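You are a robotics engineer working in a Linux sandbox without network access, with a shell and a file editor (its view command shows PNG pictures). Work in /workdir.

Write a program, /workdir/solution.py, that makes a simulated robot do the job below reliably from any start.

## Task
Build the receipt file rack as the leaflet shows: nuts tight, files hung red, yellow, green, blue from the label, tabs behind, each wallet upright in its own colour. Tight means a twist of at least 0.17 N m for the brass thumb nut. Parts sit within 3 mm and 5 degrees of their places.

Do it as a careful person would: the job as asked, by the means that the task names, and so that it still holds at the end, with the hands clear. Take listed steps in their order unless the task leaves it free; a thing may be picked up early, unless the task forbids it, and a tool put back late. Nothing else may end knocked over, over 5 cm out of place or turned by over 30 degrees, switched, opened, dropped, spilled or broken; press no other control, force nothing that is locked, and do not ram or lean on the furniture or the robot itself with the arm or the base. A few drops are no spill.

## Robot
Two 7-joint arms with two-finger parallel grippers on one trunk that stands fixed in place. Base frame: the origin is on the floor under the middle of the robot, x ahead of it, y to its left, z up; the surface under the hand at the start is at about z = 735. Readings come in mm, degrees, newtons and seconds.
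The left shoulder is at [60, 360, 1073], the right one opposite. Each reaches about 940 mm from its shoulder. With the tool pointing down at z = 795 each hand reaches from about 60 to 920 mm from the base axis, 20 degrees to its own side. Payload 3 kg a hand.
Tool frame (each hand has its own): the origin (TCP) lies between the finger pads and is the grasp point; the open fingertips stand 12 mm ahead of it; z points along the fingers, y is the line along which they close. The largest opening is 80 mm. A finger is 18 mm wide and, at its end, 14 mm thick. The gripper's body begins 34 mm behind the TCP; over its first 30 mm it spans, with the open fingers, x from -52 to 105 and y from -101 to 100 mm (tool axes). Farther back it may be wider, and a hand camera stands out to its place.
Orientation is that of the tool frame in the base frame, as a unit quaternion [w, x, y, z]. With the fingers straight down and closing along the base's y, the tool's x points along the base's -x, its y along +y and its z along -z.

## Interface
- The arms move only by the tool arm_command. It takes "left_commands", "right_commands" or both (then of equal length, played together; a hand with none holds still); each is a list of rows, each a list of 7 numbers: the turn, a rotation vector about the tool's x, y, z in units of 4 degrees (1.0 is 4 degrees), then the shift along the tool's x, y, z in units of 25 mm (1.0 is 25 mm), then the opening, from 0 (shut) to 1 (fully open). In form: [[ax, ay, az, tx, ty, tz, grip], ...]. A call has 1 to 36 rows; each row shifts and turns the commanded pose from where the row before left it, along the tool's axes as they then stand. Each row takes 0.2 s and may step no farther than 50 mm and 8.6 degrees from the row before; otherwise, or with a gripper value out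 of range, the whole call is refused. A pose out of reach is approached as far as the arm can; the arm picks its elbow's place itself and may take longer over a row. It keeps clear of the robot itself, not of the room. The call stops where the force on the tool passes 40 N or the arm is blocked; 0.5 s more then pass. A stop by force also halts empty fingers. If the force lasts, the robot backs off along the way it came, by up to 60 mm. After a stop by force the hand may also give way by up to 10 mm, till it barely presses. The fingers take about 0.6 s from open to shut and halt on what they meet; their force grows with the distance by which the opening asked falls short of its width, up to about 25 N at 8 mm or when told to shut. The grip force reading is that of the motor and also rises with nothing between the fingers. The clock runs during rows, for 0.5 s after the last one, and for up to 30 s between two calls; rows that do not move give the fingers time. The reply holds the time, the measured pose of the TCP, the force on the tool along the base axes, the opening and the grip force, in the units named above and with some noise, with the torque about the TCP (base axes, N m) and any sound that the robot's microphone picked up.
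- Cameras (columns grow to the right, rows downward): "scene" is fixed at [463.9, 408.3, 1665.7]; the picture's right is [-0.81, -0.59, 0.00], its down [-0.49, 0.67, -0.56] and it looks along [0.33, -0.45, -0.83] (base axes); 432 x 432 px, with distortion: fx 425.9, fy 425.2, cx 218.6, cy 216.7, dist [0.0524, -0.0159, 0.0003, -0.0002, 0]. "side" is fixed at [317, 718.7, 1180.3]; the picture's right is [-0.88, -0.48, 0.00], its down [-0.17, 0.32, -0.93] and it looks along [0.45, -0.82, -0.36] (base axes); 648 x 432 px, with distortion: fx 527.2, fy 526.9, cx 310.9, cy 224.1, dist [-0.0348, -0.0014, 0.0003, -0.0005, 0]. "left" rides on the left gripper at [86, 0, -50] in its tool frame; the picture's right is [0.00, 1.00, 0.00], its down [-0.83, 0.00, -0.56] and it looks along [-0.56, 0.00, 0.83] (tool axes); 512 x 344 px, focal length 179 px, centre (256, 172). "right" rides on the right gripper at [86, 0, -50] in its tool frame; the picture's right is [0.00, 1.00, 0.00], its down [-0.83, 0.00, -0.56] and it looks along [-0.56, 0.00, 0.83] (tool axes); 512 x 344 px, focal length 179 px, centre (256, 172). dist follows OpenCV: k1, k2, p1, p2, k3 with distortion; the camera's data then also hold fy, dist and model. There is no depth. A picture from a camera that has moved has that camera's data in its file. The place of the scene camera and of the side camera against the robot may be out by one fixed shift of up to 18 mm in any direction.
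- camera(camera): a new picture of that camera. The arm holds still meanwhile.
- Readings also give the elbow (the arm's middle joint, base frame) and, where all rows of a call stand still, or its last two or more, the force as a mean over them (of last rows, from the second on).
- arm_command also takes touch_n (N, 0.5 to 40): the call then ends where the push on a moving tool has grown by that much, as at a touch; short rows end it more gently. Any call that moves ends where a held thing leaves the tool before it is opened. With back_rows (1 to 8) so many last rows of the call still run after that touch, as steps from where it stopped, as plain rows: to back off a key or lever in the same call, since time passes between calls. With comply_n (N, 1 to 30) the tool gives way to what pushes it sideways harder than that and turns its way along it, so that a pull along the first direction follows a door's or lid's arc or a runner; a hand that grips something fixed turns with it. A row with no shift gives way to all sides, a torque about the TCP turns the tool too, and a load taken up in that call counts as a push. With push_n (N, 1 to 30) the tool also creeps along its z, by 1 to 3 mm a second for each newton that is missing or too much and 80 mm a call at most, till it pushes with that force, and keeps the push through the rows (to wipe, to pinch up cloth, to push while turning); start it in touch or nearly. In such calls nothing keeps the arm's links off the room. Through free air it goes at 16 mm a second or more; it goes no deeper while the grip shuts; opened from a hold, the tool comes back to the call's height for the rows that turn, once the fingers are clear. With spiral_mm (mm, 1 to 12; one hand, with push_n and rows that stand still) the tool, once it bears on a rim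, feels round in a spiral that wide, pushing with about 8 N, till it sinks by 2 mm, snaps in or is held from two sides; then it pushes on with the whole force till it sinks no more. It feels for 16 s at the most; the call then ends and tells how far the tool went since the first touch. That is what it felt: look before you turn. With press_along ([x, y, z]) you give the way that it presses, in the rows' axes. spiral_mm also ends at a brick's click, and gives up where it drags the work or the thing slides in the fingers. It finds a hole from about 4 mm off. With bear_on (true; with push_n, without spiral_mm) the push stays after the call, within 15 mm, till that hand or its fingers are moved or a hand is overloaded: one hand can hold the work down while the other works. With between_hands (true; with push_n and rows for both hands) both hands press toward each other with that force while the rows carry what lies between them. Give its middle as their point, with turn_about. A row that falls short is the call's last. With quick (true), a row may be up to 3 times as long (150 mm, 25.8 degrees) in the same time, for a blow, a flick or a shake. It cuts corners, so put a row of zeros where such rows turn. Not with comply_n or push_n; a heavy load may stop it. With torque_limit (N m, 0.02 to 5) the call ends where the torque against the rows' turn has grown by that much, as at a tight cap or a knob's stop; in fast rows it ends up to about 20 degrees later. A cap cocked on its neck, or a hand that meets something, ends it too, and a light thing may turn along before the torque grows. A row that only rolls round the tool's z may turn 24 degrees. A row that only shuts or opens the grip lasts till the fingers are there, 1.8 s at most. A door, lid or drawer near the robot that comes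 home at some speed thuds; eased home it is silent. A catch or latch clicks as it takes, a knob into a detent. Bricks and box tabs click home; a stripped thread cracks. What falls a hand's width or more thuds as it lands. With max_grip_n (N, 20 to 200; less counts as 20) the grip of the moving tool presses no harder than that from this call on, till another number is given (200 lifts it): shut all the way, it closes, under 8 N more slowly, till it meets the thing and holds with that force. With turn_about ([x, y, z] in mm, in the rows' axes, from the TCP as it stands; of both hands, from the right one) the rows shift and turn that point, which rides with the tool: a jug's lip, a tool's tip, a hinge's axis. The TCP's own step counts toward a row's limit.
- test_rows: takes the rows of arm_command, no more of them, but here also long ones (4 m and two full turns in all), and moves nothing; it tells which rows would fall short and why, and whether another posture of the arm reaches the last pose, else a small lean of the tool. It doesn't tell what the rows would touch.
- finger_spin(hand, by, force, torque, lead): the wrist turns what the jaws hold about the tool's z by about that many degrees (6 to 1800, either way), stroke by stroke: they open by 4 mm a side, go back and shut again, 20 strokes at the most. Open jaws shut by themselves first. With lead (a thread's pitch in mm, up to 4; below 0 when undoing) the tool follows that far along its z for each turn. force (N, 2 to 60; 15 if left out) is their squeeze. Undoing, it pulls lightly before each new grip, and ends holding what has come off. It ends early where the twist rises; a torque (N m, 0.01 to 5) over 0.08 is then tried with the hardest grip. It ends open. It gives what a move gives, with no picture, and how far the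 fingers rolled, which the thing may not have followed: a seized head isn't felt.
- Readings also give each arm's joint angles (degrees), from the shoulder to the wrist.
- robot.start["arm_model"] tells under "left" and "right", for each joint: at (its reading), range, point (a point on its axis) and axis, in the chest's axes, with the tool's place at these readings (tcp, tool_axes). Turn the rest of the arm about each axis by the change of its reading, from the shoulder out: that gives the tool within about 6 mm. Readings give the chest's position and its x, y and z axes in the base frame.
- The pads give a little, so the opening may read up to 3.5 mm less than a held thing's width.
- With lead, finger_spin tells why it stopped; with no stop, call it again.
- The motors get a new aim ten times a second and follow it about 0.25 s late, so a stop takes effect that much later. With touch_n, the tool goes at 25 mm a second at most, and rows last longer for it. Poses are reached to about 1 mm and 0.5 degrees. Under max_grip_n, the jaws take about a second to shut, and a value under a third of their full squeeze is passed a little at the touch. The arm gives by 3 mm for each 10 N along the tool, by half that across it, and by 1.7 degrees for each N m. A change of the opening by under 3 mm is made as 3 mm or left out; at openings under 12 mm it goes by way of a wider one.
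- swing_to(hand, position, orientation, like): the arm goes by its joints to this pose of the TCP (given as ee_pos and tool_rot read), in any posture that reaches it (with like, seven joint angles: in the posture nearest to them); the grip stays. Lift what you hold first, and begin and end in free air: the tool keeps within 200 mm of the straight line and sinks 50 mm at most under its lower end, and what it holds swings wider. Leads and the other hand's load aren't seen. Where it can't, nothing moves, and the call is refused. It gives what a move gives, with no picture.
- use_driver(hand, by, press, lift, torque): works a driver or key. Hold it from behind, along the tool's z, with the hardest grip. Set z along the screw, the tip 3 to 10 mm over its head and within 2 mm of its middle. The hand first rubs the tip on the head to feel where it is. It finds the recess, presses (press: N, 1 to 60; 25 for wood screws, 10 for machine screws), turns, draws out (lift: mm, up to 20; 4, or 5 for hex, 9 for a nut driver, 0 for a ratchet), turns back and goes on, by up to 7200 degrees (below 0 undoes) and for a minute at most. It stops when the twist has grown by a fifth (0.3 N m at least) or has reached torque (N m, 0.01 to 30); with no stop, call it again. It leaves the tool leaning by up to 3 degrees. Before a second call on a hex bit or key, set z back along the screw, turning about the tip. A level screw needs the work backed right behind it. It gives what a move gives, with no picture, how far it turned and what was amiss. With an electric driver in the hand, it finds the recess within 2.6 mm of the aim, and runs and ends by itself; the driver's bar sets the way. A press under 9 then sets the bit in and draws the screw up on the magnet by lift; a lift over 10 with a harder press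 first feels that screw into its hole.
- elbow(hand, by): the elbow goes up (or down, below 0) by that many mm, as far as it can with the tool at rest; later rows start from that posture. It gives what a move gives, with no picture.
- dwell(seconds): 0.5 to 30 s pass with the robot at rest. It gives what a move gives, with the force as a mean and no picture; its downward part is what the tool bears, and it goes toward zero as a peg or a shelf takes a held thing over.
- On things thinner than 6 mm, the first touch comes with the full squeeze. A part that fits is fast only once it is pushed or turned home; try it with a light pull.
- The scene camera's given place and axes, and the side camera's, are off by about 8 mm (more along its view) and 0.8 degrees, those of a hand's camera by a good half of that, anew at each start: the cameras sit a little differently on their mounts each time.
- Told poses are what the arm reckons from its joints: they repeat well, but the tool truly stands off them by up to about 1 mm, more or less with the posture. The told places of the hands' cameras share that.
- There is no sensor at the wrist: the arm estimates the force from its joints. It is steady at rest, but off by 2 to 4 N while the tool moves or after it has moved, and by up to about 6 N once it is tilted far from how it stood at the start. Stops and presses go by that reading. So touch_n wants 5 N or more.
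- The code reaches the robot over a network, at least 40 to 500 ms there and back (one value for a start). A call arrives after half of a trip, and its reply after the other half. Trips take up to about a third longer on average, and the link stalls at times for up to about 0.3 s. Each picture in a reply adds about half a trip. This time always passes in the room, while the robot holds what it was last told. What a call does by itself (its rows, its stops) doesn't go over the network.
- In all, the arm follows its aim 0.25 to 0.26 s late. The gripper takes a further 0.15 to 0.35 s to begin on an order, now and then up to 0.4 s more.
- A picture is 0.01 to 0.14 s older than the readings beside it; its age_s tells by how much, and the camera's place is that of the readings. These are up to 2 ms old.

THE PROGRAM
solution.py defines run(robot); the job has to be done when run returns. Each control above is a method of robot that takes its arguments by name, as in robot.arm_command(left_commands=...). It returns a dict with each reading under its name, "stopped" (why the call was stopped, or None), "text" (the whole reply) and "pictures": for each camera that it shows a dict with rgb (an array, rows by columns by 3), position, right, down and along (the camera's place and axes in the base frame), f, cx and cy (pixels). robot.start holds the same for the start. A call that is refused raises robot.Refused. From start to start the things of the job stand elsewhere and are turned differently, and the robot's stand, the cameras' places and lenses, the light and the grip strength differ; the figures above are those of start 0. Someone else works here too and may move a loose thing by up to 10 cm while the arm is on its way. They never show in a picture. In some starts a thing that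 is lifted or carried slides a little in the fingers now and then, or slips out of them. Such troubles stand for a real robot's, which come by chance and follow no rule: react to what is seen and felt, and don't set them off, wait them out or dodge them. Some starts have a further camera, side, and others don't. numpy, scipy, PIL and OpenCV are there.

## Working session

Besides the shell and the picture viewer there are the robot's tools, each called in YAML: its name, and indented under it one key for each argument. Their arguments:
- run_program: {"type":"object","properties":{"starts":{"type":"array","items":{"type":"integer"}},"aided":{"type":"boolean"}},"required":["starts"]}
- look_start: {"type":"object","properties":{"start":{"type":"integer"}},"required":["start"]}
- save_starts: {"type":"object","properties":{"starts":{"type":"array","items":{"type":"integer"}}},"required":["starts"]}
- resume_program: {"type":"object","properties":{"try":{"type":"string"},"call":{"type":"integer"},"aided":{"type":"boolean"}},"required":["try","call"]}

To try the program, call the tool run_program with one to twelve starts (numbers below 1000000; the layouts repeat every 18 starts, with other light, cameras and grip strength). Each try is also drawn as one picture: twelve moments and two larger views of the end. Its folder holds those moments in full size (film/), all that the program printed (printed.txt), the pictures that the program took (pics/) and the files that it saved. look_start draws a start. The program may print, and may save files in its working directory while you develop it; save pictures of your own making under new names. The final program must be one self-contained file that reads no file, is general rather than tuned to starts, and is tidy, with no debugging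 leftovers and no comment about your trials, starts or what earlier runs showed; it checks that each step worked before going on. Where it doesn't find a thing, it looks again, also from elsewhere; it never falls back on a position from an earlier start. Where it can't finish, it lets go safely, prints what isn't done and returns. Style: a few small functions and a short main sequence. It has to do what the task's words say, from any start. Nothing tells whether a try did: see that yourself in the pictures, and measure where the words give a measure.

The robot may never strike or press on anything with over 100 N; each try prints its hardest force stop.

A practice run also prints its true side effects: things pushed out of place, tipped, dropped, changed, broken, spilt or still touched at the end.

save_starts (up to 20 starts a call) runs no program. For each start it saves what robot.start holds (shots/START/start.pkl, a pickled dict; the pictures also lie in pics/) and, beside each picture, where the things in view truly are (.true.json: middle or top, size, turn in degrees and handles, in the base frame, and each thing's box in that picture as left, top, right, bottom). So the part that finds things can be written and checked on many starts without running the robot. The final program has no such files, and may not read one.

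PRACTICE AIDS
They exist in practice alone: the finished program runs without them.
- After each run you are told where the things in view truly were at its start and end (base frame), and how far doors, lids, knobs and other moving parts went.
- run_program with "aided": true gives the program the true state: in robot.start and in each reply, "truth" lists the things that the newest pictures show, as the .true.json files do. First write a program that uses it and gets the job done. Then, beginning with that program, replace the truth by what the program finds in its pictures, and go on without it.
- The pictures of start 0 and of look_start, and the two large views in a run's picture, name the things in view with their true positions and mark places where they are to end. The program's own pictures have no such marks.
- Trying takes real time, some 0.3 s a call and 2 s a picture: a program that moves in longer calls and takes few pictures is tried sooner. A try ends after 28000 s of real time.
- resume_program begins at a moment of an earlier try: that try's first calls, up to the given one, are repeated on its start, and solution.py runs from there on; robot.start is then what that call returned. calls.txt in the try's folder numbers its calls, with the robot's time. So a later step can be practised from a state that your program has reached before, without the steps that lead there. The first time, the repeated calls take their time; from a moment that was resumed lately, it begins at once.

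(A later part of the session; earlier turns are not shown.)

```bash
cd /workdir && cat src/20_vision.py src/25_kit.py
```

```text
# ---------------------------------------------------------------- pictures

# A tone is the way in which the colour changes when an edge is crossed into a part.
BRIGHT = vec(1, 1, 1) / 3
DARK = -BRIGHT
WARM = vec(.7, 0, -.7)
PAPER = vec(0, .5, .5)
COOL = vec(-.3, 0, 1)
ANY = vec(0, 0, 0)

FIX = (0, 1)            # a range that is not searched

# Hue, its spread, and the range of saturation of each material.
COLOURS = {"wood": (29, 9, .35, .85), "granite": (40, 14, .15, .42), "brass": (43, 8, .5, 1.),
           "red": (2, 14, .4, 1.), "yellow": (45, 9, .5, 1.), "green": (131, 30, .25, 1.),
           "blue": (218, 22, .35, 1.)}


def sample(image, pixels):
    pixels = np.clip(pixels, -9, 999).astype(np.float32)
    return cv2.remap(image, pixels[..., 0], pixels[..., 1], cv2.INTER_CUBIC, borderMode=cv2.BORDER_REPLICATE)


class View:
    """A picture of a hand camera, with the camera's corrected place."""

    def __init__(self, picture, mount, white, tool, opening):
        self.rgb = (picture["rgb"] / white).astype(np.float32)
        self.focal, self.centre = picture["f"], vec(picture["cx"], picture["cy"]) - .5
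        self.told = np.eye(4)
        self.told[:3] = np.column_stack([picture[k] for k in ("right", "down", "along", "position")])
        self.tool, self.opening, self.blocks = tool, opening, []
        self.remount(mount)

    def remount(self, mount):
        self.camera = self.told @ pose(*mount)
        self.eye = at(self.camera)

    def project(self, points):
        local = (points - self.eye) @ self.camera[:3, :3]
        return self.centre + self.focal * local[..., :2] / np.maximum(local[..., 2:], 1.)

    def pick(self, image, points):
        """The values of an image where the points appear."""
        pixels = np.clip(np.rint(self.project(points)), 0, vec(*image.shape[::-1]) - 1).astype(int)
        return image[pixels[..., 1], pixels[..., 0]]

    def shows(self, points):
        """Which points lie within the picture and are not behind a finger or a known part."""
        pixels = self.project(points)
        seen = np.all((pixels > 2) & (pixels < vec(*self.rgb.shape[1::-1]) - 3), axis=-1)
        eye, ends = apply(inv(self.tool), self.eye), apply(inv(self.tool), points)
        for x in (-9, 0, 9):
            share = (eye[0] - x) / np.maximum(eye[0] - ends[..., 0], 1e-6)
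            cut = eye + share[..., None] * (ends - eye)
            side = np.abs(cut[..., 1]) - self.opening / 2 - np.clip(-.5 * (cut[..., 2] + 8), 0, 12)
            seen &= ~((share < 1) & (cut[..., 2] < 13.5) & (side > -1.5) & (side < 17))
        for shape, T in self.blocks:
            eye, ends = apply(inv(T), self.eye), apply(inv(T), points)
            low, high = ((bound - eye) / (ends - eye + 1e-9)
                         for bound in (shape.min((0, 1)) - 1.5, shape.max((0, 1)) + 1.5))
            enter, leave = np.minimum(low, high).max(-1), np.maximum(low, high).min(-1)
            seen &= (enter > leave) | (enter > 1) | (leave < 0)
        return seen

    def likeness(self, colour):
        """For each pixel, from 0 to 1, how much it looks like a material; a half behind the fingers."""
        h, s, v = cv2.split(cv2.cvtColor(cv2.GaussianBlur(self.rgb, (0, 0), .7), cv2.COLOR_RGB2HSV))
        if colour in ("metal", "bright metal"):
            ground = cv2.morphologyEx(cv2.GaussianBlur(v, (0, 0), 1), cv2.MORPH_OPEN, np.ones((31, 31)))
            if colour == "bright metal":
                mat = vec(750, 0, MAT) + grid((160, 6), (500, 6), FIX)
                ground = np.maximum(ground, 1.1 * np.median(self.pick(v, mat)[self.shows(mat) & (self.pick(s, mat) < .2)]))
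            like = np.clip((v / (ground + 1) - 1.1) / .2, 0, 1) * np.clip((.22 - s) / .08, 0, 1)
        else:
            hue, spread, low, high = COLOURS[colour]
            like = (np.clip(3 - 2.5 * np.abs((h - hue + 180) % 360 - 180) / spread, 0, 1)
                    * np.clip((s - low) / .1 + .5, 0, 1) * np.clip((high - s) / .1 + 1, 0, 1)
                    * np.clip(v / 6 - 1, 0, 1))
            like = np.maximum(like, (v < 16) * cv2.dilate(cv2.blur(like, (3, 3)), np.ones((31, 31))))
        pixels = np.dstack(np.meshgrid(np.arange(h.shape[1]), np.arange(h.shape[0])))
        rays = np.dstack([(pixels - self.centre) / self.focal, np.ones_like(h)])
        return np.where(self.shows(apply(self.camera, 900 * rays)), like, .5).astype(np.float32)

    def sharpness(self):
        """For each pixel, from 0 to 1, how much of an edge it lies on."""
        rise = cv2.morphologyEx(cv2.GaussianBlur(self.rgb, (0, 0), .6), cv2.MORPH_GRADIENT, np.ones((3, 3)))
        return 1 - 30 / (np.linalg.norm(rise, axis=2) + 30)

    def grey(self, points):
        """The camera's colour cast, from points that mostly lie on grey surfaces."""
        colours = sample(self.rgb, self.project(points)[None])[0][self.shows(points)] + 1
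        colours /= colours.mean(1, keepdims=True)
        cast = np.median(colours, 0)
        for radius in (.2, .12, .07):
            cast = colours[np.linalg.norm(colours - cast, axis=1) < radius].mean(0)
        return cast


def line(a, b, inward, tone, count=6, trim=.12):
    """Edge samples from a to b. Each row holds a point, its tangent, the way inward and the tone."""
    a, b = vec(*a), vec(*b)
    points = a + np.linspace(trim, 1 - trim, count)[:, None] * (b - a)
    return np.hstack([points, np.tile(np.r_[unit(b - a), inward, tone], (count, 1))])


def rectangle(centre, half_x, half_y, tone, count=6, trim=.12):
    corners = [vec(*centre) + (i * half_x, j * half_y, 0) for i, j in ((1, 1), (-1, 1), (-1, -1), (1, -1))]
    return np.vstack([line(a, b, np.cross(Z, unit(b - a)), tone, count, trim)
                      for a, b in zip(corners, corners[1:] + corners[:1])])


def circle(centre, radius, tone, count=12):
    angles = (np.arange(count) + .5) * 2 * np.pi / count
    out = np.column_stack([np.cos(angles), np.sin(angles), 0 * angles])
    return np.hstack([centre + radius * out, np.cross(Z, out), -out, np.tile(tone, (count, 1))])


def placed(edges, T):
    turn = T[:3, :3].T
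    return np.hstack([apply(T, edges[:, :3]), edges[:, 3:6] @ turn, edges[:, 6:9] @ turn, edges[:, 9:]])


def contrast(change, tones):
    return np.where(tones.any(-1), np.sum(change * tones, -1), np.linalg.norm(change, axis=-1) / 2)


def find_edges(view, edges, span, faint=4.):
    """Searches across each edge sample: the normals, the places along them, and which were found."""
    points, tones = edges[:, :3], edges[:, 9:]
    pixels = view.project(points)
    along = unit(view.project(points + edges[:, 3:6]) - pixels)
    normal = along[:, ::-1] * (1, -1)
    normal *= np.sign(np.sum(normal * (view.project(points + edges[:, 6:9]) - pixels), 1))[:, None]
    steps = np.arange(-span - 1.5, span + 1.6, .5)
    colours = sum(sample(view.rgb, (pixels + k * along)[:, None] + steps[:, None] * normal[:, None])
                  for k in (-1, 0, 1)) / 3
    rise = contrast(colours[:, 4:] - colours[:, :-4], tones[:, None])
    best, rows = np.argmax(rise[:, 1:-1], 1) + 1, np.arange(len(edges))
    before, peak, after = (rise[rows, best + k] for k in (-1, 0, 1))
    found = (peak > faint) & (peak >= before) & (peak >= after) & view.shows(points)
    offset = steps[2 + best] + .25 * (before - after) / np.minimum(before - 2 * peak + after, -1e-6)
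    return normal, np.sum(normal * pixels, 1) + offset, found


def fit(views, model, doubt, spans=(5, 3, 2)):
    """Fits the numbers x of model(x, view) -> edges, which lie within about doubt of zero.

    Returns x and the share of the visible edge samples that the pictures bear out.
    """
    x, doubt = np.zeros(len(doubt)), vec(*doubt)
    for span in spans:
        marks = [find_edges(view, model(x, view), span) for view in views]

        def misses(x):
            pixels = [view.project(model(x, view)[:, :3]) for view in views]
            return np.concatenate([(np.sum(normal * p, 1) - place)[found]
                                   for p, (normal, place, found) in zip(pixels, marks)])

        miss = misses(x)
        slope = np.column_stack([(misses(x + d) - miss) / .02 for d in .02 * np.eye(len(x))])
        step = np.zeros(len(x))
        for scale in span * vec(1, .5, .3, .2, .2, .2):
            weighted = slope.T / (1 + ((miss + slope @ step) / scale) ** 2) ** 2
            step = -np.linalg.solve(weighted @ slope + np.diag(.25 / doubt ** 2),
                                    weighted @ miss + .25 * x / doubt ** 2)
        x = x + step
    visible = sum(view.shows(model(x, view)[:, :3]).sum() for view in views)
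    return x, np.sum(np.abs(misses(x)) < .8) / max(visible, 12)


def prism(footprint, height):
    """The top and the bottom corners of a part whose origin is the middle of its top."""
    return np.array([[(x, y, z) for x, y in footprint] for z in (0, -height)], float)


def box(length, width, height):
    return prism([(i * length / 2, j * width / 2) for i, j in ((1, 1), (-1, 1), (-1, -1), (1, -1))], height)


def block(xs, ys, zs):
    """A box between two bounds along each axis."""
    return box(np.ptp(xs), np.ptp(ys), np.ptp(zs)) + (np.mean(xs), np.mean(ys), max(zs))


def ridges(shape):
    """Samples along all edges of a prism: point, tangent, and the normals of the two faces that meet."""
    (top, bottom), samples = shape, []
    sides = unit(np.cross(np.roll(top, -1, 0) - top, Z))
    for i in range(len(top)):
        for a, b, face in ((top[i - 1], top[i], Z), (bottom[i - 1], bottom[i], -Z), (top[i], bottom[i], sides[i])):
            samples.append(line(a, b, sides[i - 1], face, int(np.clip(np.linalg.norm(b - a) / 4, 2, 20)), .06))
    return np.vstack(samples)


def bounding(ridge, eye):
    """Which samples of a prism's edges lie on its outline, from each place of the eye in the prism's frame."""
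    first, second = (eye @ face.T > np.sum(ridge[:, :3] * face, 1) for face in (ridge[:, 6:9], ridge[:, 9:]))
    return first != second


def outline(shape, T, view):
    """The edges that bound a prism in a view, in the prism's own frame."""
    ridge = ridges(shape)
    ridge = ridge[bounding(ridge, apply(inv(T), view.eye))]
    return np.hstack([ridge[:, :6], -ridge[:, 6:9] - ridge[:, 9:], 0 * ridge[:, :3]])


def grid(*ranges):
    """All combinations of values from -half to half, for each (half, step)."""
    values = [np.arange(-(half // step), half // step + 1) * step for half, step in ranges]
    return np.stack(np.meshgrid(*values, indexing="ij"), -1).reshape(-1, len(ranges))


def poses(rows):
    """Many poses at once, from rows of the six numbers that pose takes."""
    T = np.tile(np.eye(4), (len(rows), 1, 1))
    T[:, :3, :3] = Rotation.from_euler("ZYX", rows[:, 3:] * (1, -1, 1), degrees=True).as_matrix()
    T[:, :3, 3] = rows[:, :3]
    return T


def spread(T, points):
    """The points of a part in each of many poses."""
    return points @ T[:, :3, :3].transpose(0, 2, 1) + T[:, None, :3, 3]


def support(view, edges, T):
    """For each of many poses, from 0 to 1, how well the picture shows edges where a part's would lie."""
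    middle, ahead, inside = (view.project(spread(T, edges[:, :3] + d)) for d in (0, edges[:, 3:6], edges[:, 6:9]))
    normal = unit(ahead - middle)[..., ::-1] * (1, -1)
    normal *= np.sign(np.sum(normal * (inside - middle), -1, keepdims=True))
    rise = contrast(sample(view.rgb, middle + normal) - sample(view.rgb, middle - normal), edges[:, 9:]).clip(0)
    return (rise / (rise + 13)).mean(1)


def fill(view, like, shape, T, margin, thinning=1):
    """For each of many poses, how full of its colour a prism is, and by how much fuller than its surroundings."""
    ridge = ridges(shape)[::thinning]
    outward = np.clip(ridge[:, 6:9] + ridge[:, 9:], -1, 1)
    inner = ridge[:, :3] - outward * np.minimum(margin, .35 * np.ptp(shape, axis=(0, 1)))
    full = view.pick(like, spread(T, inner)).mean(1)
    rim = bounding(ridge, np.einsum("nji,nj->ni", T[:, :3, :3], view.eye - T[:, :3, 3]))
    return full, full - np.average(view.pick(like, spread(T, ridge[:, :3] + outward * margin)), 1, rim + 1e-6)


def search(view, part, guess, ranges, pivot=np.eye(4)):
    """The pose near a guess at which a part best fills a patch of its colour and meets edges, and how full it is.

    The ranges are (half width, step) for x, y, z, yaw and pitch, in the part's frame.
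    """
    like = view.likeness(part.colour)
    for _ in range(3):
        T, step = guess @ pivot @ poses(grid(*ranges, FIX)) @ inv(pivot), min(ranges[0][1], ranges[1][1])
        if len(T) > 3000:
            T = T[np.argsort(-fill(view, like, part.shape, T, max(1.5, step), 11)[0])[:max(3000, len(T) // 20)]]
        full, score = fill(view, like, part.shape, T, max(1.5, step))
        if step <= 1:
            edges = part.edges(guess, view)
            edges = edges[view.shows(apply(guess, edges[:, :3]))]
            score = score * (part.colour != "metal") + 2 * support(view, edges, T)
        guess = T[np.argmax(score)]
        ranges = [(min(half, step), step / 2) for half, step in ranges]
    return guess, full[np.argmax(score)]


# ---------------------------------------------------------------- the kit

class Part:
    """A kind of part. Its origin is the middle of its top; the fingers close along its y.

    It is known in pictures by its colour and outline, or by the given edges. Its play is how far
    it is looked for in the fingers: along its x, along its z and in pitch. Its boxes also cover
    what stands out from its shape, and its bulk is one box round them.
    """

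    def __init__(self, name, colour, shape, *marks, outlined=True, play=(4, 12, 12), boxes=None):
        self.name, self.colour, self.shape, self.marks, self.play = name, colour, shape, marks, play
        self.outlined, self.boxes = outlined, boxes or [shape]
        self.bulk = block(*np.quantile(self.boxes, (0, 1), (0, 1, 2)).T)
        self.thickness, self.middle = np.ptp(shape[..., 1]), pose(*shape.mean((0, 1)))

    def edges(self, T, view):
        return np.vstack([*self.marks, *[outline(self.shape, T, view)] * self.outlined])


MAT = 744.              # height of the mat on which the kit lies

# Places on the base, from the middle of its top; its label is toward -x.
SOCKETS = FAR_LEFT, NEAR_LEFT, FAR_RIGHT, NEAR_RIGHT = [vec(i * 82, j * 106, 0) for j in (1, -1) for i in (1, -1)]
POCKET = vec(30, 0, 0)
PLACES = {"blue": 51., "green": 17., "yellow": -17., "red": -51.}       # of the files along the rails
POST_TOP = 136.                 # of a fitted post's square part
RAIL_TOP = POST_TOP + 6
NUT_TOP = RAIL_TOP + 14         # of a tight nut
FILE_TOP = RAIL_TOP + 7         # of a hung file's walls
WALLET_TOP = FILE_TOP + 15      # of a wallet that stands in its file
LABEL = block((-101, -73), (-41, 41), (-20, 0))
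BASE_EDGES = np.vstack([np.delete(rectangle((0, 0, 0), 100, 125, WARM, 12, .05), np.s_[12:24], 0),
                        *(rectangle(socket, 6.2, 6.2, (DARK - WARM) / 2, 3, .25) for socket in SOCKETS),
                        rectangle(POCKET, 25.7, 65.7, DARK, 8), rectangle((-84, 0, 0), 10.4, 40.4, PAPER)])

BASE = Part("base", "wood", box(200, 250, 22))
WEIGHT = Part("weight", "granite", box(130, 50, 30))
POST = Part("post", "metal", box(12, 12, 152),
            *(line((-6, y, 0), (-6, y, -140), -Y * y, ANY, 12, .01) for y in (-6, 6)),
            *(line((0, y, 3), (0, y, 12), -Y * y, DARK, 4) for y in (-2.8, 2.8)),
            line((-5, -2, 0), (-5, 2, 0), -Z, BRIGHT, 8), line((-6, -4, -152), (-6, 4, -152), Z, COOL, 8),
            outlined=False, play=(2, 24, 14), boxes=[box(12, 12, 165) + 13 * Z])
RAIL = Part("rail", "metal", box(188, 14, 6), rectangle((0, 0, 0), 94, 7, ANY, 10, .06),
            *(circle((x, 0, 0), 3.9, DARK) for x in (-82, 82)), outlined=False, play=(7, 8, 4))
NUT = Part("nut", "brass", prism(circle(0, 11, ANY, 24)[:, :2], 10.5),
           circle(0, 11, ANY, 24), circle(-10.5 * Z, 11, ANY, 24)[[7, 8, 9, 14, 15, 16]],
           circle(-14 * Z, 6.5, ANY, 16)[5:11], *(line((-1, y, 0), (-1, y, -10), -Y * y, ANY, 4) for y in (-11, 11)),
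           outlined=False, play=(.4, 8, .9), boxes=[box(20, 20, 14)])
FILES = {colour: Part(colour + " file", colour, box(184, 30, 125), line((-90, -12, -20), (-90, 12, -20), -X, BRIGHT, 12),
                      boxes=[box(184, 30, 125), box(237, 30, 34) + 22 * Z]) for colour in PLACES}
WALLETS = {colour: Part(colour + " wallet", colour, box(164, 11, 136), line((-82, -4, 0), (-82, 4, 0), -Z, ANY, 8),
                        line((-82, -4, -136), (-82, 4, -136), Z, ANY, 12), play=(4, 20, 16))
           for colour in ("green", "red", "blue", "yellow")}

# What stands fixed round the kit, from the middle of the base's top as it lies at first.
TABLE_FRONT = block((-262, -217), (-600, 600), (-120, -31))
LEAFLET = block((135, 330), (-330, 330), (-31, 300))
FURNITURE = [TABLE_FRONT, LEAFLET, block((-217, 500), (-600, 600), (-120, -31)),
             block((-215, 130), (-440, 470), (-31, -22)), block((-500, 500), (-700, -625), (-120, 700)),
             *(block((-212, -129), (y - 5, y + 5), (-22, -14)) for y in (-48, 48)),         # the rails' rests
             *(block((x - 13, x + 13), (-195, -169), (-22, -10)) for x in (-80, -25, 30, 85)),      # the posts' holders
             *(block((-20, 40), (y - 12, y + 12), (-22, -10)) for y in (-245, -297, -349, -401))]   # and the wallets'
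```

```bash
cd /workdir && cat src/30_job.py src/40_weight.py src/50_posts.py
```

```text
# ---------------------------------------------------------------- finding and handling parts

class Job:
    """The two arms and what is known of the parts."""

    def __init__(self, robot):
        self.robot, self.left, self.right = robot, Arm(self, robot, "left"), Arm(self, robot, "right")
        self.base = self.kit = None                     # the base's pose now and at first
        self.stock, self.fitted = [], []                # (part, pose): in the room, and on the base
        self.part = self.origin = self.loose = None     # the part in work, where it was kept and where it is

    def use(self, arm):
        """Clears the middle for one arm."""
        park(self.left if arm is self.right else self.right)
        if abs(arm.joints[0]) > 70:
            park(arm)
        return arm

    def elbow_room(self, arm):
        """How far the elbow may swing out before the arm comes near the wall on the right."""
        return arm.elbow[1] - (-420 if self.kit is None else self.kit[1, 3] - 480)

    def others(self):
        """All parts but the one in work, with their poses."""
        return [(BASE, self.base), *self.stock, *((part, self.base @ T) for part, T in self.fitted)]


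def park(arm):
    home = hand(480, arm.side * 350, 1040)
    if distance(arm.aim, home) > 60:
        up = reachable(arm, [moved(raised(arm.aim, 1000), (-back, 0, 0)) for back in range(0, 50, 5)])
        try:
            arm.move(up, moved(home, (100, -50 * arm.side, 20)))
        except Trouble:
            if arm.tool[2, 3] < 970:
                raise
    if distance(arm.aim, home) > 5 or abs(arm.joints[0]) > 25:
        arm.swing(home)


def reachable(arm, choices, tool=lambda T: T):
    """The first choice that the arm reaches with ease, or else the last."""
    return next((choice for choice in choices if arm.slack(tool(choice)) > 5), choices[-1])


def locate(view, part, guess, ranges):
    """The pose of a part that stands on a level surface near a guess, or None."""
    T, full = search(view, part, guess, ranges)
    edges = part.edges(T, view)
    x, share = fit([view], lambda x, _: placed(edges, T @ pose(x[0], x[1], 0, x[2])), (3, 3, 3), (3, 2, 1.5))
    T = T @ pose(x[0], x[1], 0, x[2])
    note("locate", part.name, view.call, six(T)[:4], full, share)  #dev
    return T if min(full, share) > .4 and full + share > 1.1 else None


def seek(arm, part, guess, ranges, stand):
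    """Looks for a part from a stand and, if need be, from beside it."""
    for aside in ((0, 0, 0), (-30, 50, 30), (-30, -50, 30)):
        arm.move(moved(stand, aside))
        T = locate(arm.look(), part, guess, ranges)
        if T is not None:
            return T
    raise Trouble(f"the {part.name} is not in sight")


def grasp(job, arm, T, grip, rise=20., thickness=None):
    """Comes down on the part with the hand at grip in the part's frame, and takes hold."""
    job.loose = T
    arm.move(moved(T @ grip, (0, 0, rise)), within=1.5)
    if arm.feel(T @ grip, 6, 5):
        raise Trouble(f"the fingers came down on the {job.part.name}")
    arm.shut(thickness or job.part.thickness, grip)


def holding_at(arm, T):
    """The tool pose that puts the held part at T."""
    return T @ inv(arm.load)


def sight(job, arm):
    """Measures how the held part sits in the fingers; it may have slid down and turned since it was taken."""
    def refined(T, spans, slack=1.):
        edges = part.edges(T, view)
        x, share = fit([view], lambda x, _: placed(edges, T @ pivot @ pose(*x) @ inv(pivot)),
                       (along / 4, 1, slack * min(down, 10) / 3, .3, slack * pitch / 4, 1), spans)
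        T = T @ pivot @ pose(*x) @ inv(pivot)
        return share + .06 * (slack < 1) - .1 * (at(inv(arm.tool @ arm.load) @ T)[2] > 4), T

    view, part, T, pivot = arm.look(), job.part, arm.tool @ arm.load, pose(*at(inv(arm.load)))
    along, down, pitch = part.play
    found, _ = search(view, part, T @ pose(z=-.45 * down), [(along, 1), FIX, (.63 * down, 1), FIX, (pitch, 1)], pivot)
    share, T = max(refined(T, (3, 2, 2), .2), refined(T, (10, 6, 3, 2)), refined(T, (4, 3, 2)),
                   refined(found, (3, 2, 2)), key=lambda fit: fit[0])
    note("sight", part.name, view.call, six(inv(arm.tool @ arm.load) @ T), share)  #dev
    if share < .4:
        raise Trouble(f"the {part.name} cannot be made out in the fingers")
    arm.load = inv(arm.tool) @ T
    view.blocks.append((part.shape, T))
    return view


def probe(arm, point, pitch=15.):
    """Lowers the shut fingertips on a point and tells by how much the surface lies higher."""
    touch = hand(*point + (0, 0, 12 * np.cos(np.radians(pitch)) + 9 * np.sin(np.radians(pitch))), 0, pitch)
    arm.grip = 0.
    arm.move(raised(touch, arm.aim[2, 3]), moved(touch, (0, 0, 14)), within=1.5)
    if not arm.feel(moved(touch, (0, 0, -9)), 5, 2):
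        raise Trouble("a part is not where it was seen")
    return arm.tool[2, 3] - touch[2, 3]


def drag(arm, top, by, force):
    """Slides a flat part along under the shut fingertips."""
    probe(arm, top, 25)
    arm.press(arm.aim, force)
    arm.press(moved(arm.aim, by), force)
    arm.glide(moved(arm.aim, (0, 0, 10)), moved(arm.aim, (0, 0, 120)))


# ---------------------------------------------------------------- keeping clear

HAND = np.array([block((-28, 28), (-103, 103), (-100, -35)), block((-55, -26), (-20, 20), (-100, -32)),
                 block((26, 107), (-22, 22), (-80, -43)), block((-55, 55), (-55, 55), (-260, -100))])


def swollen(boxes, margin):
    return boxes + margin * np.sign(boxes - boxes.mean((-3, -2), keepdims=True))


@lru_cache(None)
def hand_blocks(opening, margin):
    """Boxes round the body, the camera, the wrist and the fingers."""
    fingers = [block((-10, 10), side * (opening / 2 + vec(0, thick)), zs) for side in (1, -1)
               for thick, zs in ((14.5, (-8, 12.5)), (20, (-20, -8)), (28, (-37, -20)))]
    return swollen(np.array([*HAND, *fingers]), margin)


def obstacles(job):
    return np.array([*apply(job.kit, FURNITURE), *(box for part, T in job.others() for box in apply(T, part.boxes))])


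def collide(ones, others):
    """Whether any of some boxes overlaps any of some others."""
    ones, others = ones.reshape(-1, 8, 3), others.reshape(-1, 8, 3)
    i, j = np.nonzero(np.all((ones.min(1)[:, None] < others.max(1)) & (ones.max(1)[:, None] > others.min(1)), -1))
    if len(i) == 0:
        return False
    first, second = (corners[:, [1, 3, 4]] - corners[:, :1] for corners in (ones[i], others[j]))
    axes = np.concatenate([first, second, np.cross(first[:, :, None], second[:, None]).reshape(-1, 9, 3)], 1)
    a, b = ones[i] @ axes.swapaxes(1, 2), others[j] @ axes.swapaxes(1, 2)
    return not np.all(np.any((a.min(1) > b.max(1)) | (b.min(1) > a.max(1)), -1))


def off_wall(job, tool):
    """By how much the forearm keeps off the wall on the right."""
    return (at(tool) - 207 * tool[:3, 2])[1] - job.kit[1, 3] + 480


def fits(job, arm, tool, opening, things, margin=0):
    """Whether the arm can hold the hand at a pose without touching the things. The wrist hardly bends upward."""
    out = unit((at(tool) - arm.shoulder) * (1, 1, 0))
    turned = arm.side * (yaw_of(tool) - np.degrees(np.arctan2(out[1], out[0])))
    ahead, aside = out @ tool[:3, 2], out[0] * tool[1, 2] - out[1] * tool[0, 2]
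    return (arm.slack(tool) > 3 and -125 < turned < 112 and (ahead < .6 or abs(aside) > .45)
            and arm.side * tool[1, 3] > -180 and off_wall(job, tool) > 0
            and not collide(apply(tool, hand_blocks(opening, margin)), things))


def passable(job, arm, start, end, opening, things, margin=0, load=None):
    """Whether the hand, and what it holds, can go straight from one pose to another."""
    count = int(2 + distance(start, end) / 12 + angle(start, end) / 6)
    for share in sorted(np.linspace(0, 1, count), key=lambda share: -abs(share - .5)):
        tool = blend(start, end, share)
        if not fits(job, arm, tool, opening, things, margin) or (
                load is not None and collide(apply(tool @ load, swollen(job.part.bulk, margin)), things)):
            return False
    return True


def route(job, arm, start, end, opening, things, load=None):
    """The two corners of the lowest way up, across and down for the hand and its load, or None."""
    for height in np.arange(min(start[2, 3], end[2, 3]), 1130, 25):
        up, down = (raised(T, max(height, T[2, 3] + 22)) for T in (start, end))
        if not passable(job, arm, end, down, opening, things) or (
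                load is not None and not passable(job, arm, moved(start, (0, 0, 4)), up, opening, things)):
            return None
        if passable(job, arm, up, down, opening, things, 9, load):
            return up, down


# ---------------------------------------------------------------- the base and the stock

def calibrate(job, arm):
    """Finds the base and, from several views of it, how the hand camera sits on its mount."""
    arm.grip = 80.
    job.use(arm).move(raised(arm.aim, 1000), hand(580, arm.side * 20, 1060))
    arm.white = arm.white * arm.look().grey(vec(650, 0, MAT) + grid((70, 4), (500, 4), FIX))
    base = job.base
    if base is None:
        base = seek(arm, BASE, pose(780, 0, MAT + 22), [(150, 10), (200, 10), FIX, (30, 6), FIX], arm.aim)
    views = []
    for x, y, z, yaw, pitch in ((-120, 50, 200, 0, 0), (-80, 90, 200, -90, 0), (-130, 30, 210, 45, 0),
                                (-60, 20, 200, 0, 35), (-90, 20, 95, 0, 10)):
        arm.move(hand(*at(base) + (x, arm.side * y, z), arm.side * yaw, pitch))
        views.append(arm.look())

    def model(x, view):
        view.remount(x[:6])
        return placed(BASE_EDGES, moved(base @ pose(*x[6:10]), x[10:].reshape(-1, 3)[views.index(view)]))

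    x, share = fit(views, model, (5, 5, 5, .5, .5, .5, 20, 20, .7, 5) + 15 * (.3,), (12, 8, 5, 3, 2, 2))
    note("calibrate", x[:10], share)  #dev
    if share < .6:
        job.base = None
        raise Trouble("the pictures of the base do not agree")
    seen = base @ pose(*x[6:10])
    if job.base is None or np.linalg.norm(x[6:8]) > 4:
        job.base = moved(seen, (0, 0, -x[8]))
    if job.kit is None:
        job.kit = job.base
    arm.mount, arm.bias = x[:6], at(seen) - at(job.base)
    arm.aim = moved(arm.aim, -arm.bias)


def find_base(job, view, doubt=10.):
    """Corrects the base's pose from a view."""
    def refined(T):
        x, share = fit([view], lambda x, _: placed(BASE_EDGES, T @ pose(*x)),
                       (doubt, doubt, .05, doubt / 2), (min(8, 2 * doubt), 4, 3, 2, 2))
        note("base", view.call, six(T @ pose(*x))[:4], share)  #dev
        return T @ pose(*x), share

    view.blocks += [(part.shape, job.base @ T) for part, T in job.fitted]
    base, share = refined(job.base)
    if share < .5:
        base, share = refined(search(view, BASE, job.base, [(100, 5), (100, 5), FIX, (20, 4), FIX])[0])
    if share < .5:
        raise Trouble("the base is not in sight")
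    job.base = base


def check_base(job, arm):
    """Has a fresh look at the base, from above the rack's full height."""
    arm.grip = 80.
    job.use(arm).move(raised(arm.aim, 1000), job.base @ hand(-90, 0, 230, 0, 15))
    find_base(job, arm.look())


def draw_base(job):
    """Pulls the base up to the rests of the rails, which brings its rear within reach."""
    arm = job.use(job.left if job.base[1, 3] > 0 else job.right)
    arm.grip = 80.
    for _ in range(3):
        arm.move(raised(arm.aim, MAT + 132), job.base @ hand(-70, 0, 110, 0, 10))
        find_base(job, arm.look())
        if job.base[0, 3] < job.kit[0, 3] - 20:
            return
        inside = job.base @ hand(*POCKET + (-6, 0, 5), 0, 18)
        arm.move(moved(inside, (0, 0, 20)))
        if arm.feel(inside):
            continue
        arm.feel(shifted_to(inside, job.kit[0, 3] - 19, inside[1, 3]), 20)
        job.base = moved(job.base, (min(0, arm.tool[0, 3] - inside[0, 3] + 12.5), 0, 0))
        arm.move(moved(arm.aim, (4, 0, 0)), moved(arm.aim, (4, 0, 30)))
    raise Trouble("the base does not come forward")


def take_stock(job):
    """Notes where the posts and the rails are kept, and finds each file and each wallet by its colour."""
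    job.stock = [*((POST, job.kit @ pose(x, -182, POST_TOP - 6)) for x in (-80, -25, 30, 85)),
                 *((RAIL, job.kit @ pose(x, 0, -8, 90)) for x in (-190, -143))]
    for arm, parts, row in ((job.left, FILES, pose(0, 300, 103)), (job.right, WALLETS, pose(0, -320, 114))):
        stand = job.kit @ row @ hand(-100, 0, 130, 0, 10)
        job.use(arm).move(raised(arm.aim, 1000), stand)
        for part in parts.values():
            job.stock.append((part, seek(arm, part, job.kit @ row, [(100, 5), (200, 4), FIX, (20, 5), FIX], stand)))


# ---------------------------------------------------------------- weight

WEIGHT_GRIP = hand(-8, 0, -2, 0, 22)


def take_weight(job, arm):
    """Picks the weight up, after sliding it out from where the wallets or the wall hinder the arm."""
    arm.grip = 80.
    T = seek(arm, WEIGHT, job.loose, [(130, 6), (220, 6), FIX, (90, 9), FIX], hand(560, job.loose[1, 3], 1000))
    for _ in range(5):
        T = T if abs(yaw_of(T) + 15) < 90 else T @ pose(yaw=180)
        tool = T @ WEIGHT_GRIP
        by = vec(min(0, job.kit[0, 3] - 87 - apply(tool, HAND[:3, 0])[..., 0].max()), max(0, 25 - off_wall(job, tool)), 0)
        hindered = np.linalg.norm(by) > 3
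        if hindered:
            arm.move(hand(*at(T) + (-20, 0, 130), 0, 15))
        else:
            arm.move(moved(tool, (0, 0, 160)), moved(tool, (0, 0, 90)))
        seen = seek(arm, WEIGHT, T, [(110, 5), (110, 5), FIX, (90, 9), FIX], arm.aim)
        if distance(seen, T) > 12 or abs(yaw_of(inv(T) @ seen)) > 8:
            arm.move(raised(arm.aim, 930))
        elif hindered:
            drag(arm, at(seen), by + 4 * unit(by), 18)
            seen, arm.grip = moved(seen, by), 80.
        else:
            return grasp(job, arm, seen, WEIGHT_GRIP)
        T = seen
    raise Trouble("the weight cannot be got at")


def carry_weight(job, arm, seat):
    """Goes round the posts, over the rails, to just above the pocket."""
    lane = job.kit @ pose(-205, -40, 70)
    arm.glide(raised(arm.aim, lane[2, 3] - 33), step=15)
    arm.glide(shifted_to(arm.aim, lane[0, 3], arm.aim[1, 3]), shifted_to(arm.aim, *at(lane)[:2]),
              shifted_to(holding_at(arm, moved(seat, (0, 0, 36))), lane[0, 3], lane[1, 3] + 60), step=25)


def lower_weight(job, arm):
    """Dips one corner of the held weight into the pocket, nests it there, and levels the rest."""
    def corner(x, y, z, pitch, tip):
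        return holding_at(arm, job.base @ pose(*POCKET + (x - 25.7, y - 65.7, z), 0, pitch)
                          @ pose(0, 0, 0, 90, tip) @ pose(65, -25, 30))

    for _ in range(3):
        arm.move(corner(3, 4, 20, 8, 3), corner(3, 4, 7, 8, 3), step=25)
        sight(job, arm)
        arm.move(corner(3, 4, 5, 8, 3), within=1.5)
        if not arm.feel(corner(3, 4, -4, 8, 3)):
            arm.glide(corner(3, -1, -4, 8, 3), corner(3, -.5, -4, 8, 0), corner(-.7, -.5, -4, 8, 0), step=2, turn=1)
            pitch = reachable(arm, (2, 3, 4, 5, 6, 7, 8), lambda pitch: corner(0, 0, -11, pitch, 0))
            arm.feel(corner(-.3, 0, -10.5, pitch, 0), 8, 1)
            arm.open(64)
            return arm.move(moved(arm.aim, (0, 0, 40)))
    raise Trouble("the weight does not go into its pocket")


def set_weight(job):
    arm = job.use(job.right)
    arm.grip = 80.
    arm.move(raised(arm.aim, 950), job.base @ hand(-70, 0, 130, 0, 10))
    find_base(job, arm.look())
    seat = pose(*POCKET + (0, 0, 14), 90)
    if distance(job.loose, job.base @ seat) > 8:
        arm.move(hand(560, job.base[1, 3] - 100, 1000))
        take_weight(job, arm)
        carry_weight(job, arm, job.base @ seat)
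        lower_weight(job, arm)
    arm.move(job.base @ hand(*at(seat) + (-15, 0, 50), 0, 20))
    high = probe(arm, apply(job.base, at(seat) - (5, 0, 0)), 20)
    note("weight high", high)  #dev
    arm.glide(moved(arm.aim, (0, 0, 40)))
    if abs(high) > 2.5:
        raise Trouble("the weight does not lie flat in its pocket")
    return seat


# ---------------------------------------------------------------- posts

POST_GRIP = hand(0, 0, -18, 0, 28)


def take_post(job, arm):
    """Takes the standing post, whose lowest part may be hidden, and lifts it clear."""
    T, arm.grip = job.loose, 40.
    job.use(arm).move(raised(arm.aim, 950), raised(moved(T @ POST_GRIP, (-35, 0, 0)), 950))
    arm.move(moved(T @ POST_GRIP, (-35, 0, 10)))
    view = arm.look()
    edges = POST.edges(T, view)[:-8]
    x, share = fit([view], lambda x, _: placed(edges, T @ pose(x[0], x[1], 0, 0, x[2], x[3])),
                   (1.5, 4, .4, .4), (6, 4, 3, 2))
    note("post", view.call, x, share)  #dev
    if share < .45:
        raise Trouble("no post stands where one was expected")
    arm.move(T @ pose(x[0], x[1]) @ POST_GRIP, within=1.2)
    arm.shut(POST.thickness, POST_GRIP)
    arm.glide(moved(arm.aim, (0, 0, 18)), step=5)
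    arm.glide(raised(arm.aim, MAT + 181))


def plant_post(job, arm, socket):
    def above(height, inward=0.):
        return holding_at(arm, job.base @ pose(*socket + (0, -inward * np.sign(socket[1]), 152 + height)))

    for _ in range(3):
        arm.move(above(25, 15), step=30)
        find_base(job, sight(job, arm), 2)
        arm.move(above(8), above(3), within=1)
        if arm.feel(above(-14), 5, 2):
            arm.press(arm.aim, 10, spiral_mm=3)
        arm.press(arm.aim, 15)
        rest = arm.tool[2, 3] - above(-16)[2, 3]
        note("post rest", rest)  #dev
        if abs(rest) < 7:
            arm.open(34)
            job.loose = job.base @ pose(*socket + (0, 0, POST_TOP))
            return arm.glide(moved(arm.aim, (-10, 0, 55)))
        arm.move(above(25))
    raise Trouble("a post does not go into its socket")


def set_post(job, socket):
    """The far left socket is out of the right arm's reach, so its post goes by way of the near one."""
    if socket is FAR_LEFT and job.loose[1, 3] < job.base[1, 3] + 40:
        take_post(job, job.right)
        plant_post(job, job.right, NEAR_LEFT)
    arm = job.left if socket[1] > 0 and job.loose[1, 3] >= job.base[1, 3] + 40 else job.right
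    take_post(job, arm)
    plant_post(job, arm, socket)
    return pose(*socket + (0, 0, POST_TOP))
```

```bash
cd /workdir && cat src/55_rails.py src/60_nuts.py src/70_files.py src/80_wallets.py
```

```text
# ---------------------------------------------------------------- rails

RAIL_GRIP = hand(0, 0, 0)


def take_rail(job, arm):
    """Takes the rail off its rests, after sliding it away from the base if need be."""
    T, clear = pose(*at(job.loose), yaw_of(job.kit) - 90 * arm.side), job.base[0, 3] - 144
    for _ in range(3):
        arm.grip = 26.
        arm.move(raised(arm.aim, 980), raised(T @ RAIL_GRIP, 980))
        T = seek(arm, RAIL, T, [(30, 3), (21, 3), FIX, (12, 3), FIX], T @ hand(0, 0, 110))
        if T[0, 3] < clear + 6:
            grasp(job, arm, T, RAIL_GRIP)
            arm.glide(moved(arm.aim, (0, 0, 12)), step=6)
            return arm.glide(moved(arm.aim, (0, 0, 190)), step=30)
        arm.move(hand(*at(T) + (-50, 0, 210), -90 * arm.side), hand(*at(T) + (-40, 0, 210), 0, 25),
                 hand(*at(T) + (-40, 0, 60), 0, 25))
        drag(arm, at(T), X * (clear - T[0, 3]), 6)
        T = job.loose = shifted_to(T, clear, T[1, 3])
    raise Trouble("a rail cannot be got at")


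def set_rail(job, arm):
    seat = pose(0, 106 * arm.side, RAIL_TOP)

    def above(height):
        return holding_at(arm, job.base @ moved(seat, (0, 0, height)))

    take_rail(job, job.use(arm))
    arm.move(above(50), above(19))
    for _ in range(3):
        find_base(job, sight(job, arm), 2)
        arm.move(above(16), within=1)
        if arm.feel(above(1), 5, 2):
            arm.press(arm.aim, 10, spiral_mm=2)
        arm.press(arm.aim, 10)
        rest = arm.tool[2, 3] - max(above(0)[2, 3], job.base[2, 3] + RAIL_TOP)
        note("rail rest", rest)  #dev
        if rest < 2:
            arm.open(30)
            arm.glide(moved(arm.aim, (0, 0, 40)))
            return seat
        arm.move(above(19))
    raise Trouble("a rail does not go over its studs")


# ---------------------------------------------------------------- nuts

THREAD = 6.2                    # length of the thread that a nut runs down, at 1 mm a turn
LEAN = 25.                      # pitch of the hand with which the far nuts are within reach
HANDOVER = pose(-190, 0, -8)    # a place between the rests that both arms reach

# A loose post leans in its socket, mostly across the rail, so its stud may stand at any of these spots.
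SPOTS = sorted(grid((4, 2), (7, 1.15), FIX)[::2], key=lambda spot: np.hypot(2 * spot[0], spot[1]))


def nut_grip(yaw=0., pitch=LEAN):
    return hand(0, 0, 2.5, yaw, pitch)


def free_turns(job, arm, T):
    """The turns of an upright nut in which the usual grip has room."""
    turns, things = [pose(*at(T), yaw) for yaw in range(-50, 51, 10)], obstacles(job)
    return [T for T in turns if fits(job, arm, moved(T @ nut_grip(), (0, 0, 2)), 29, things)]


def take_nut(job, arm, ranges):
    """Takes a nut from the mat, with the fingers turned so that they miss its neighbours, and lifts it."""
    def crowding(T):
        tips = apply(T, np.vstack([grid((10, 2), (7, 2), FIX) + y * Y for y in (-23, 23)]))
        return arm.view.pick(brass, tips).mean() + abs(yaw_of(T)) / 2000

    arm.grip, T = 29., job.loose
    job.use(arm).move(raised(arm.aim, 960), hand(590, T[1, 3], 960))
    T = seek(arm, NUT, pose(*at(T)), ranges, hand(590, T[1, 3], 930))
    T = seek(arm, NUT, T, [(10, 2), (10, 2), FIX, FIX, FIX], moved(T @ nut_grip(), (-25, 0, 55)))
    job.loose, brass, turns = T, arm.view.likeness("brass"), free_turns(job, arm, T)
    if not turns:
        raise Trouble("the nut lies where the fingers have no room")
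    grasp(job, arm, min(turns, key=crowding), nut_grip())
    arm.glide(moved(arm.aim, (0, 0, 20)), hand(job.kit[0, 3] - 190, T[1, 3], MAT + 45, 0, LEAN), step=25)


def fetch_nut(job, arm, socket):
    """The nuts lie on the left; for the right arm, the left one puts one down between the rests.

    A nut is carried round the open files, not over them.
    """
    place, carrier = job.kit @ HANDOVER, job.left
    if arm is job.left or distance(job.loose, place) > 30:
        take_nut(job, carrier, [(40, 4), (130, 4), FIX, FIX, FIX])
    if carrier.holding and arm is job.right:
        carrier.glide(holding_at(carrier, moved(place, (0, 0, 28))), holding_at(carrier, moved(place, (0, 0, 10))), step=25)
        carrier.feel(holding_at(carrier, moved(place, (0, 0, -3))))
        carrier.open(36)
    if arm is job.right:
        take_nut(job, arm, [(20, 4), (20, 4), FIX, FIX, FIX])
    before = shifted_to(arm.aim, arm.aim[0, 3], apply(job.base, socket)[1])
    arm.glide(before, raised(before, 960), step=30)


def wrench(job, arm, socket, height, share, pitch):
    """The hand on a nut at that height, at a share from 1 to -1 of the widest stroke that it reaches."""
    point = apply(job.base, socket + (0, 0, height))
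    heading = np.degrees(np.arctan2(*(point - arm.shoulder)[1::-1]))
    swing = reachable(arm, range(60 if pitch else 90, 19, -2), lambda swing: pose(*point) @ nut_grip(heading + swing, pitch))
    return pose(*point) @ nut_grip(heading + share * swing, pitch)


def stroke(arm, end, back):
    """Grips, turns to the end pose, lets go and turns back; all about the upright through the nut."""
    rows, turn = [], 8.5 if end[2, 2] > -.99 else 20
    for grip, target in ((0., arm.aim), (0., end), (0., end), (32., end), (32., back)):
        arm.grip = grip
        rows += arm.rows([target], turn=turn)
    arm.part_with()
    if arm.send(rows):
        raise Trouble("the hand met something while it turned a nut")


def nut_height(job, arm, socket, height):
    """Measures how high a nut stands on its stud."""
    view = arm.look()
    T, full = search(view, NUT, pose(*apply(job.base, socket + (0, 0, height)), yaw_of(arm.tool)),
                     [FIX, (2, 1), (6, 1), FIX, FIX])
    edges = NUT.edges(T, view)
    x, share = fit([view], lambda x, _: placed(edges, T @ pose(*x)), (.08, 1, 1), (3, 2, 1.5))
    note("nut", view.call, at(inv(job.base) @ T @ pose(*x)) - socket, full, share)  #dev
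    if full < .6 or share < .4:
        raise Trouble("the nut is not on its stud")
    return at(inv(job.base) @ T @ pose(*x))[2]


def twist(arm):
    """Turns the nut on in small steps, and measures the most that it holds against the fingers."""
    arm.shut(NUT.thickness, nut_grip())
    arm.holding, readings = False, []
    for _ in range(8):
        arm.glide(about(at(arm.aim), -5 * Z) @ arm.aim)
        readings.append(arm.torque @ arm.tool[:3, 2])
    arm.open(32)
    note("twist", vec(*readings), arm.torque @ arm.tool[:3, 2])  #dev
    return (arm.torque @ arm.tool[:3, 2] - min(readings)) / -arm.tool[2, 2]


def catches(arm):
    """Gives a nut that touches its stud a small turn, and tells whether the rail then follows a light pull."""
    arm.press(about(at(arm.aim), -20 * Z) @ arm.aim, 6)
    before, start = arm.look(), at(arm.tool)
    arm.glide(moved(arm.aim, (0, 0, 8)), step=2)
    after, points = arm.look(), (start - 25 * Z + grid((6, 1), (6, 1), (5, 1)))[None]
    was = sample(before.rgb, before.project(points))
    stayed, followed = (np.abs(sample(after.rgb, after.project(points + shift)) - was).mean()
                        for shift in (0, at(arm.tool) - start))
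    note("catch", before.call, after.call, at(arm.tool) - start, stayed, followed)  #dev
    return followed < stayed


def start_nut(job, arm, socket):
    """Feels for the stud with the held nut till the thread catches, and draws the post upright with it."""
    def hold(spot, height, share):
        return moved(wrench(job, arm, socket + spot, NUT_TOP + THREAD + height, share, LEAN), (0, 0, slid))

    slid = 0
    arm.move(hold(0, 35, 0), hold(0, 14, 0))
    sight(job, arm)
    slid = at(inv(arm.load) @ inv(nut_grip()))[2]
    for spot in SPOTS:
        arm.move(hold(spot, 5, .8), within=1)
        touched = arm.feel(hold(spot, -3, .8), 5, 2)
        note("nut on", spot, at(inv(job.base) @ arm.tool @ arm.load) - socket, slid)  #dev
        if touched and catches(arm):
            arm.press(hold(0, 0, -1), 6)
            return arm.open(32)
        arm.glide(raised(arm.aim, hold(0, 5, 0)[2, 3]))
    raise Trouble("a nut does not catch on its stud")


def tighten(job, arm, socket):
    """Runs a nut down its stud, till it sits on the rail and holds the twist."""
    height, pitch = NUT_TOP + THREAD, LEAN if socket[0] > 0 else 0

    def hold(share):
        return wrench(job, arm, socket, height, share, pitch)

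    for _ in range(12):
        arm.move(wrench(job, arm, socket, height, 0, LEAN))
        height = max(NUT_TOP, nut_height(job, arm, socket, height))
        arm.move(hold(1), within=1.5)
        if height < NUT_TOP + .7:
            for _ in range(2):
                stroke(arm, hold(-1), hold(1))
            if twist(arm) > .24:
                return arm.move(moved(arm.aim, (0, 0, 30)), hand(*at(arm.aim) + (-60, 0, 60), 0, 15))
        for _ in range(7):
            if height > NUT_TOP + .2:
                height -= (yaw_of(hold(1)) - yaw_of(hold(-1))) / 360
                stroke(arm, hold(-1), hold(1))
    raise Trouble("a nut does not become tight")


def set_nut(job, socket):
    arm, seat = job.left if socket[1] > 0 else job.right, pose(*socket + (0, 0, NUT_TOP))
    if distance(job.loose, job.base @ seat) > 12:
        check_base(job, job.left)
        fetch_nut(job, arm, socket)
        start_nut(job, arm, socket)
    else:
        arm.grip = 32.
        job.use(arm).move(raised(arm.aim, 980), wrench(job, arm, socket, NUT_TOP + 50, 0, LEAN))
    tighten(job, arm, socket)
    return seat


# ---------------------------------------------------------------- files

def hung(x):
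    return pose(x, 0, FILE_TOP, -90)


def find_in_row(job, arm):
    """Has a close look at the file or wallet that is next."""
    stand = pose(*at(job.loose)) @ hand(-60, 0, 70, 0, 15)
    arm.move(raised(arm.aim, 1000), raised(stand, 1000))
    return seek(arm, job.part, job.loose, [(30, 3), (30, 3), FIX, (21, 3), FIX], stand)


def file_grip(part):
    """A file is pinched by its rear wall; the foremost one, which will have no room behind it, by its front wall."""
    return hand(-15, -14 if part is FILES["red"] else 14, -8, 0, 10)


def take_file(job, arm):
    arm.grip = 13.
    T, grip = find_in_row(job, arm), file_grip(job.part)
    arm.move(raised(T @ grip, arm.aim[2, 3]))
    grasp(job, arm, T, grip, 43, 2)
    arm.glide(moved(arm.aim, (0, 0, 15)), step=8)
    arm.glide(moved(arm.aim, (0, 0, 188)), step=25)


def over(job, arm, seat, height):
    """The tool pose that holds a part above its seat; its top leans toward the robot if the reach asks for that."""
    T = job.base @ moved(seat, (0, 0, height))
    foot = apply(T, job.part.shape[1].mean(0))
    return reachable(arm, [holding_at(arm, about(foot, -lean * Y) @ T) for lean in np.arange(0, 12, .5)])


def rest_file(job, arm, seat):
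    arm.move(over(job, arm, seat, 10), within=1)
    arm.feel(over(job, arm, seat, -6), 5, 2)
    note("hang", six(inv(job.base) @ arm.tool @ arm.load))  #dev
    arm.open(10)
    arm.move(moved(arm.aim, (0, 0, 45)))


def hang_file(job, arm, seat):
    arm.move(over(job, arm, seat, 157), step=25, turn=6)
    sight(job, arm)
    arm.move(over(job, arm, seat, 152), within=1.5)
    if arm.feel(over(job, arm, seat, 80), 5, 5) or arm.feel(over(job, arm, seat, 10), 5, 5):
        raise Trouble("a file does not go in between the rails")
    rest_file(job, arm, seat)


def rehang_file(job, arm, T, seat):
    """Lifts a file that hangs off its place, perhaps with its hooks on top of a rail, and lets it down again."""
    grip, arm.grip = file_grip(job.part), 10.
    arm.move(raised(T @ grip, arm.aim[2, 3]))
    grasp(job, arm, T, grip, 45, 2)
    arm.glide(moved(arm.aim, (0, 0, 10)), step=5)
    rest_file(job, arm, seat)


def see_filed(job, arm, guess):
    """The pose, on the base, of the file or wallet that is about at a guess."""
    arm.move(raised(arm.aim, 975), job.base @ hand(guess[0, 3] - 20, 0, FILE_TOP + 65, 0, 33))
    view = arm.look()
    T, full = search(view, job.part, job.base @ guess, [(4, 2), (16, 2), FIX, (4, 2), FIX])
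    edges = job.part.edges(T, view)
    error, share = fit([view], lambda x, _: placed(edges, T @ pose(*x)), (2, 2, .05, 2, 1, .3), (3, 2, 1.5))
    note("file", view.call, six(inv(job.base) @ T @ pose(*error)), full, share)  #dev
    if full < .6 or share < .4:
        raise Trouble(f"the {job.part.name} does not hang on the rails")
    return inv(job.base) @ T @ pose(*error)


def push_file(job, arm, start, end):
    """Slides a hung file back along the rails with the tips of the open fingers."""
    def touching(x):
        return job.base @ hand(x - 30, 0, FILE_TOP - 1, 0, 30)

    arm.grip = 80.
    arm.move(moved(touching(start - 10), (0, 0, 50)), touching(start - 10), within=1.5)
    arm.feel(touching(end), 8, 4)
    job.loose = job.base @ hung(at(inv(job.base) @ arm.tool)[0] + 30)
    arm.glide(touching(end - 12))


def set_file(job):
    """Hangs the file at the front, where the arm reaches, and pushes it back to its place."""
    arm, place, beyond = job.left, PLACES[job.part.colour], 1.
    front = hung(min(place, -45))
    check_base(job, arm)
    if job.loose[2, 3] < job.base[2, 3] + FILE_TOP - 20:
        take_file(job, arm)
        hang_file(job, arm, front)
    for _ in range(7):
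        T = see_filed(job, arm, hung(at(inv(job.base) @ job.loose)[0]))
        if T[0, 3] < -35 and max(abs(T[1, 3]), T[0, 3] - place) > 2:
            rehang_file(job, arm, job.base @ T, front)
        elif T[0, 3] < place - 1.3:
            push_file(job, arm, T[0, 3], place + beyond)
            beyond += 1
        else:
            return T
    raise Trouble(f"the {job.part.name} does not slide to its place")


# ---------------------------------------------------------------- wallets

WALLET_GRIP = hand(-65, 0, -12, 0, 35)
CREEP = 1.3         # a wallet that is held at one end settles that far toward it


def take_wallet(job, arm):
    arm.grip = 28.
    T = find_in_row(job, arm)
    arm.move(raised(T @ WALLET_GRIP, arm.aim[2, 3]))
    grasp(job, arm, T, WALLET_GRIP, 37)
    arm.glide(moved(arm.aim, (0, 0, 20)), step=8)
    arm.glide(moved(arm.aim, (0, 0, 195)), step=25)


def file_wallet(job, arm, seat, clear):
    """Lowers the held wallet into its file, till the fingertips are just above a height."""
    start = over(job, arm, seat, 165)
    arm.move(moved(start, (-40, -50, 0)), start, step=25, turn=6)
    sight(job, arm)
    arm.move(over(job, arm, seat, 150), within=1.5)
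    end = max(0, job.base[2, 3] + clear + 16.5 - over(job, arm, seat, 0)[2, 3])
    for height in np.linspace(150, end, 5)[1:]:
        if arm.feel(over(job, arm, seat, height), 5, 5):
            raise Trouble("a wallet does not go into its file")
    arm.move(arm.aim, within=.8)
    note("wallet", six(inv(job.base @ seat) @ arm.tool @ arm.load))  #dev
    arm.open(18)
    arm.move(moved(arm.aim, (0, 0, 45)))


def is_filed(job, arm, seat):
    """Whether the wallet's top edge shows above its file."""
    arm.move(raised(arm.aim, 985), job.base @ hand(seat[0, 3] - 20, 0, FILE_TOP + 75, 0, 33))
    view = arm.look()
    like = view.likeness(job.part.colour)
    shown = max(view.pick(like, apply(job.base @ seat, grid((75, 5), FIX, FIX) + y * Y)).mean() for y in (-3, 0, 3))
    note("filed", view.call, shown)  #dev
    return shown > .55


def set_wallet(job):
    arm, colour = job.use(job.right), job.part.colour
    place = next(T for part, T in job.fitted if part is FILES[colour])
    seat = pose(place[0, 3], place[1, 3] / 2, WALLET_TOP, 90)
    if job.loose is job.origin or not is_filed(job, arm, seat):
        take_wallet(job, arm)
        file_wallet(job, arm, moved(seat, CREEP * Y), FILE_TOP + 22 * (colour == "blue"))
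        if not is_filed(job, arm, seat):
            raise Trouble(f"the {job.part.name} does not stand in its file")
    return seat
```

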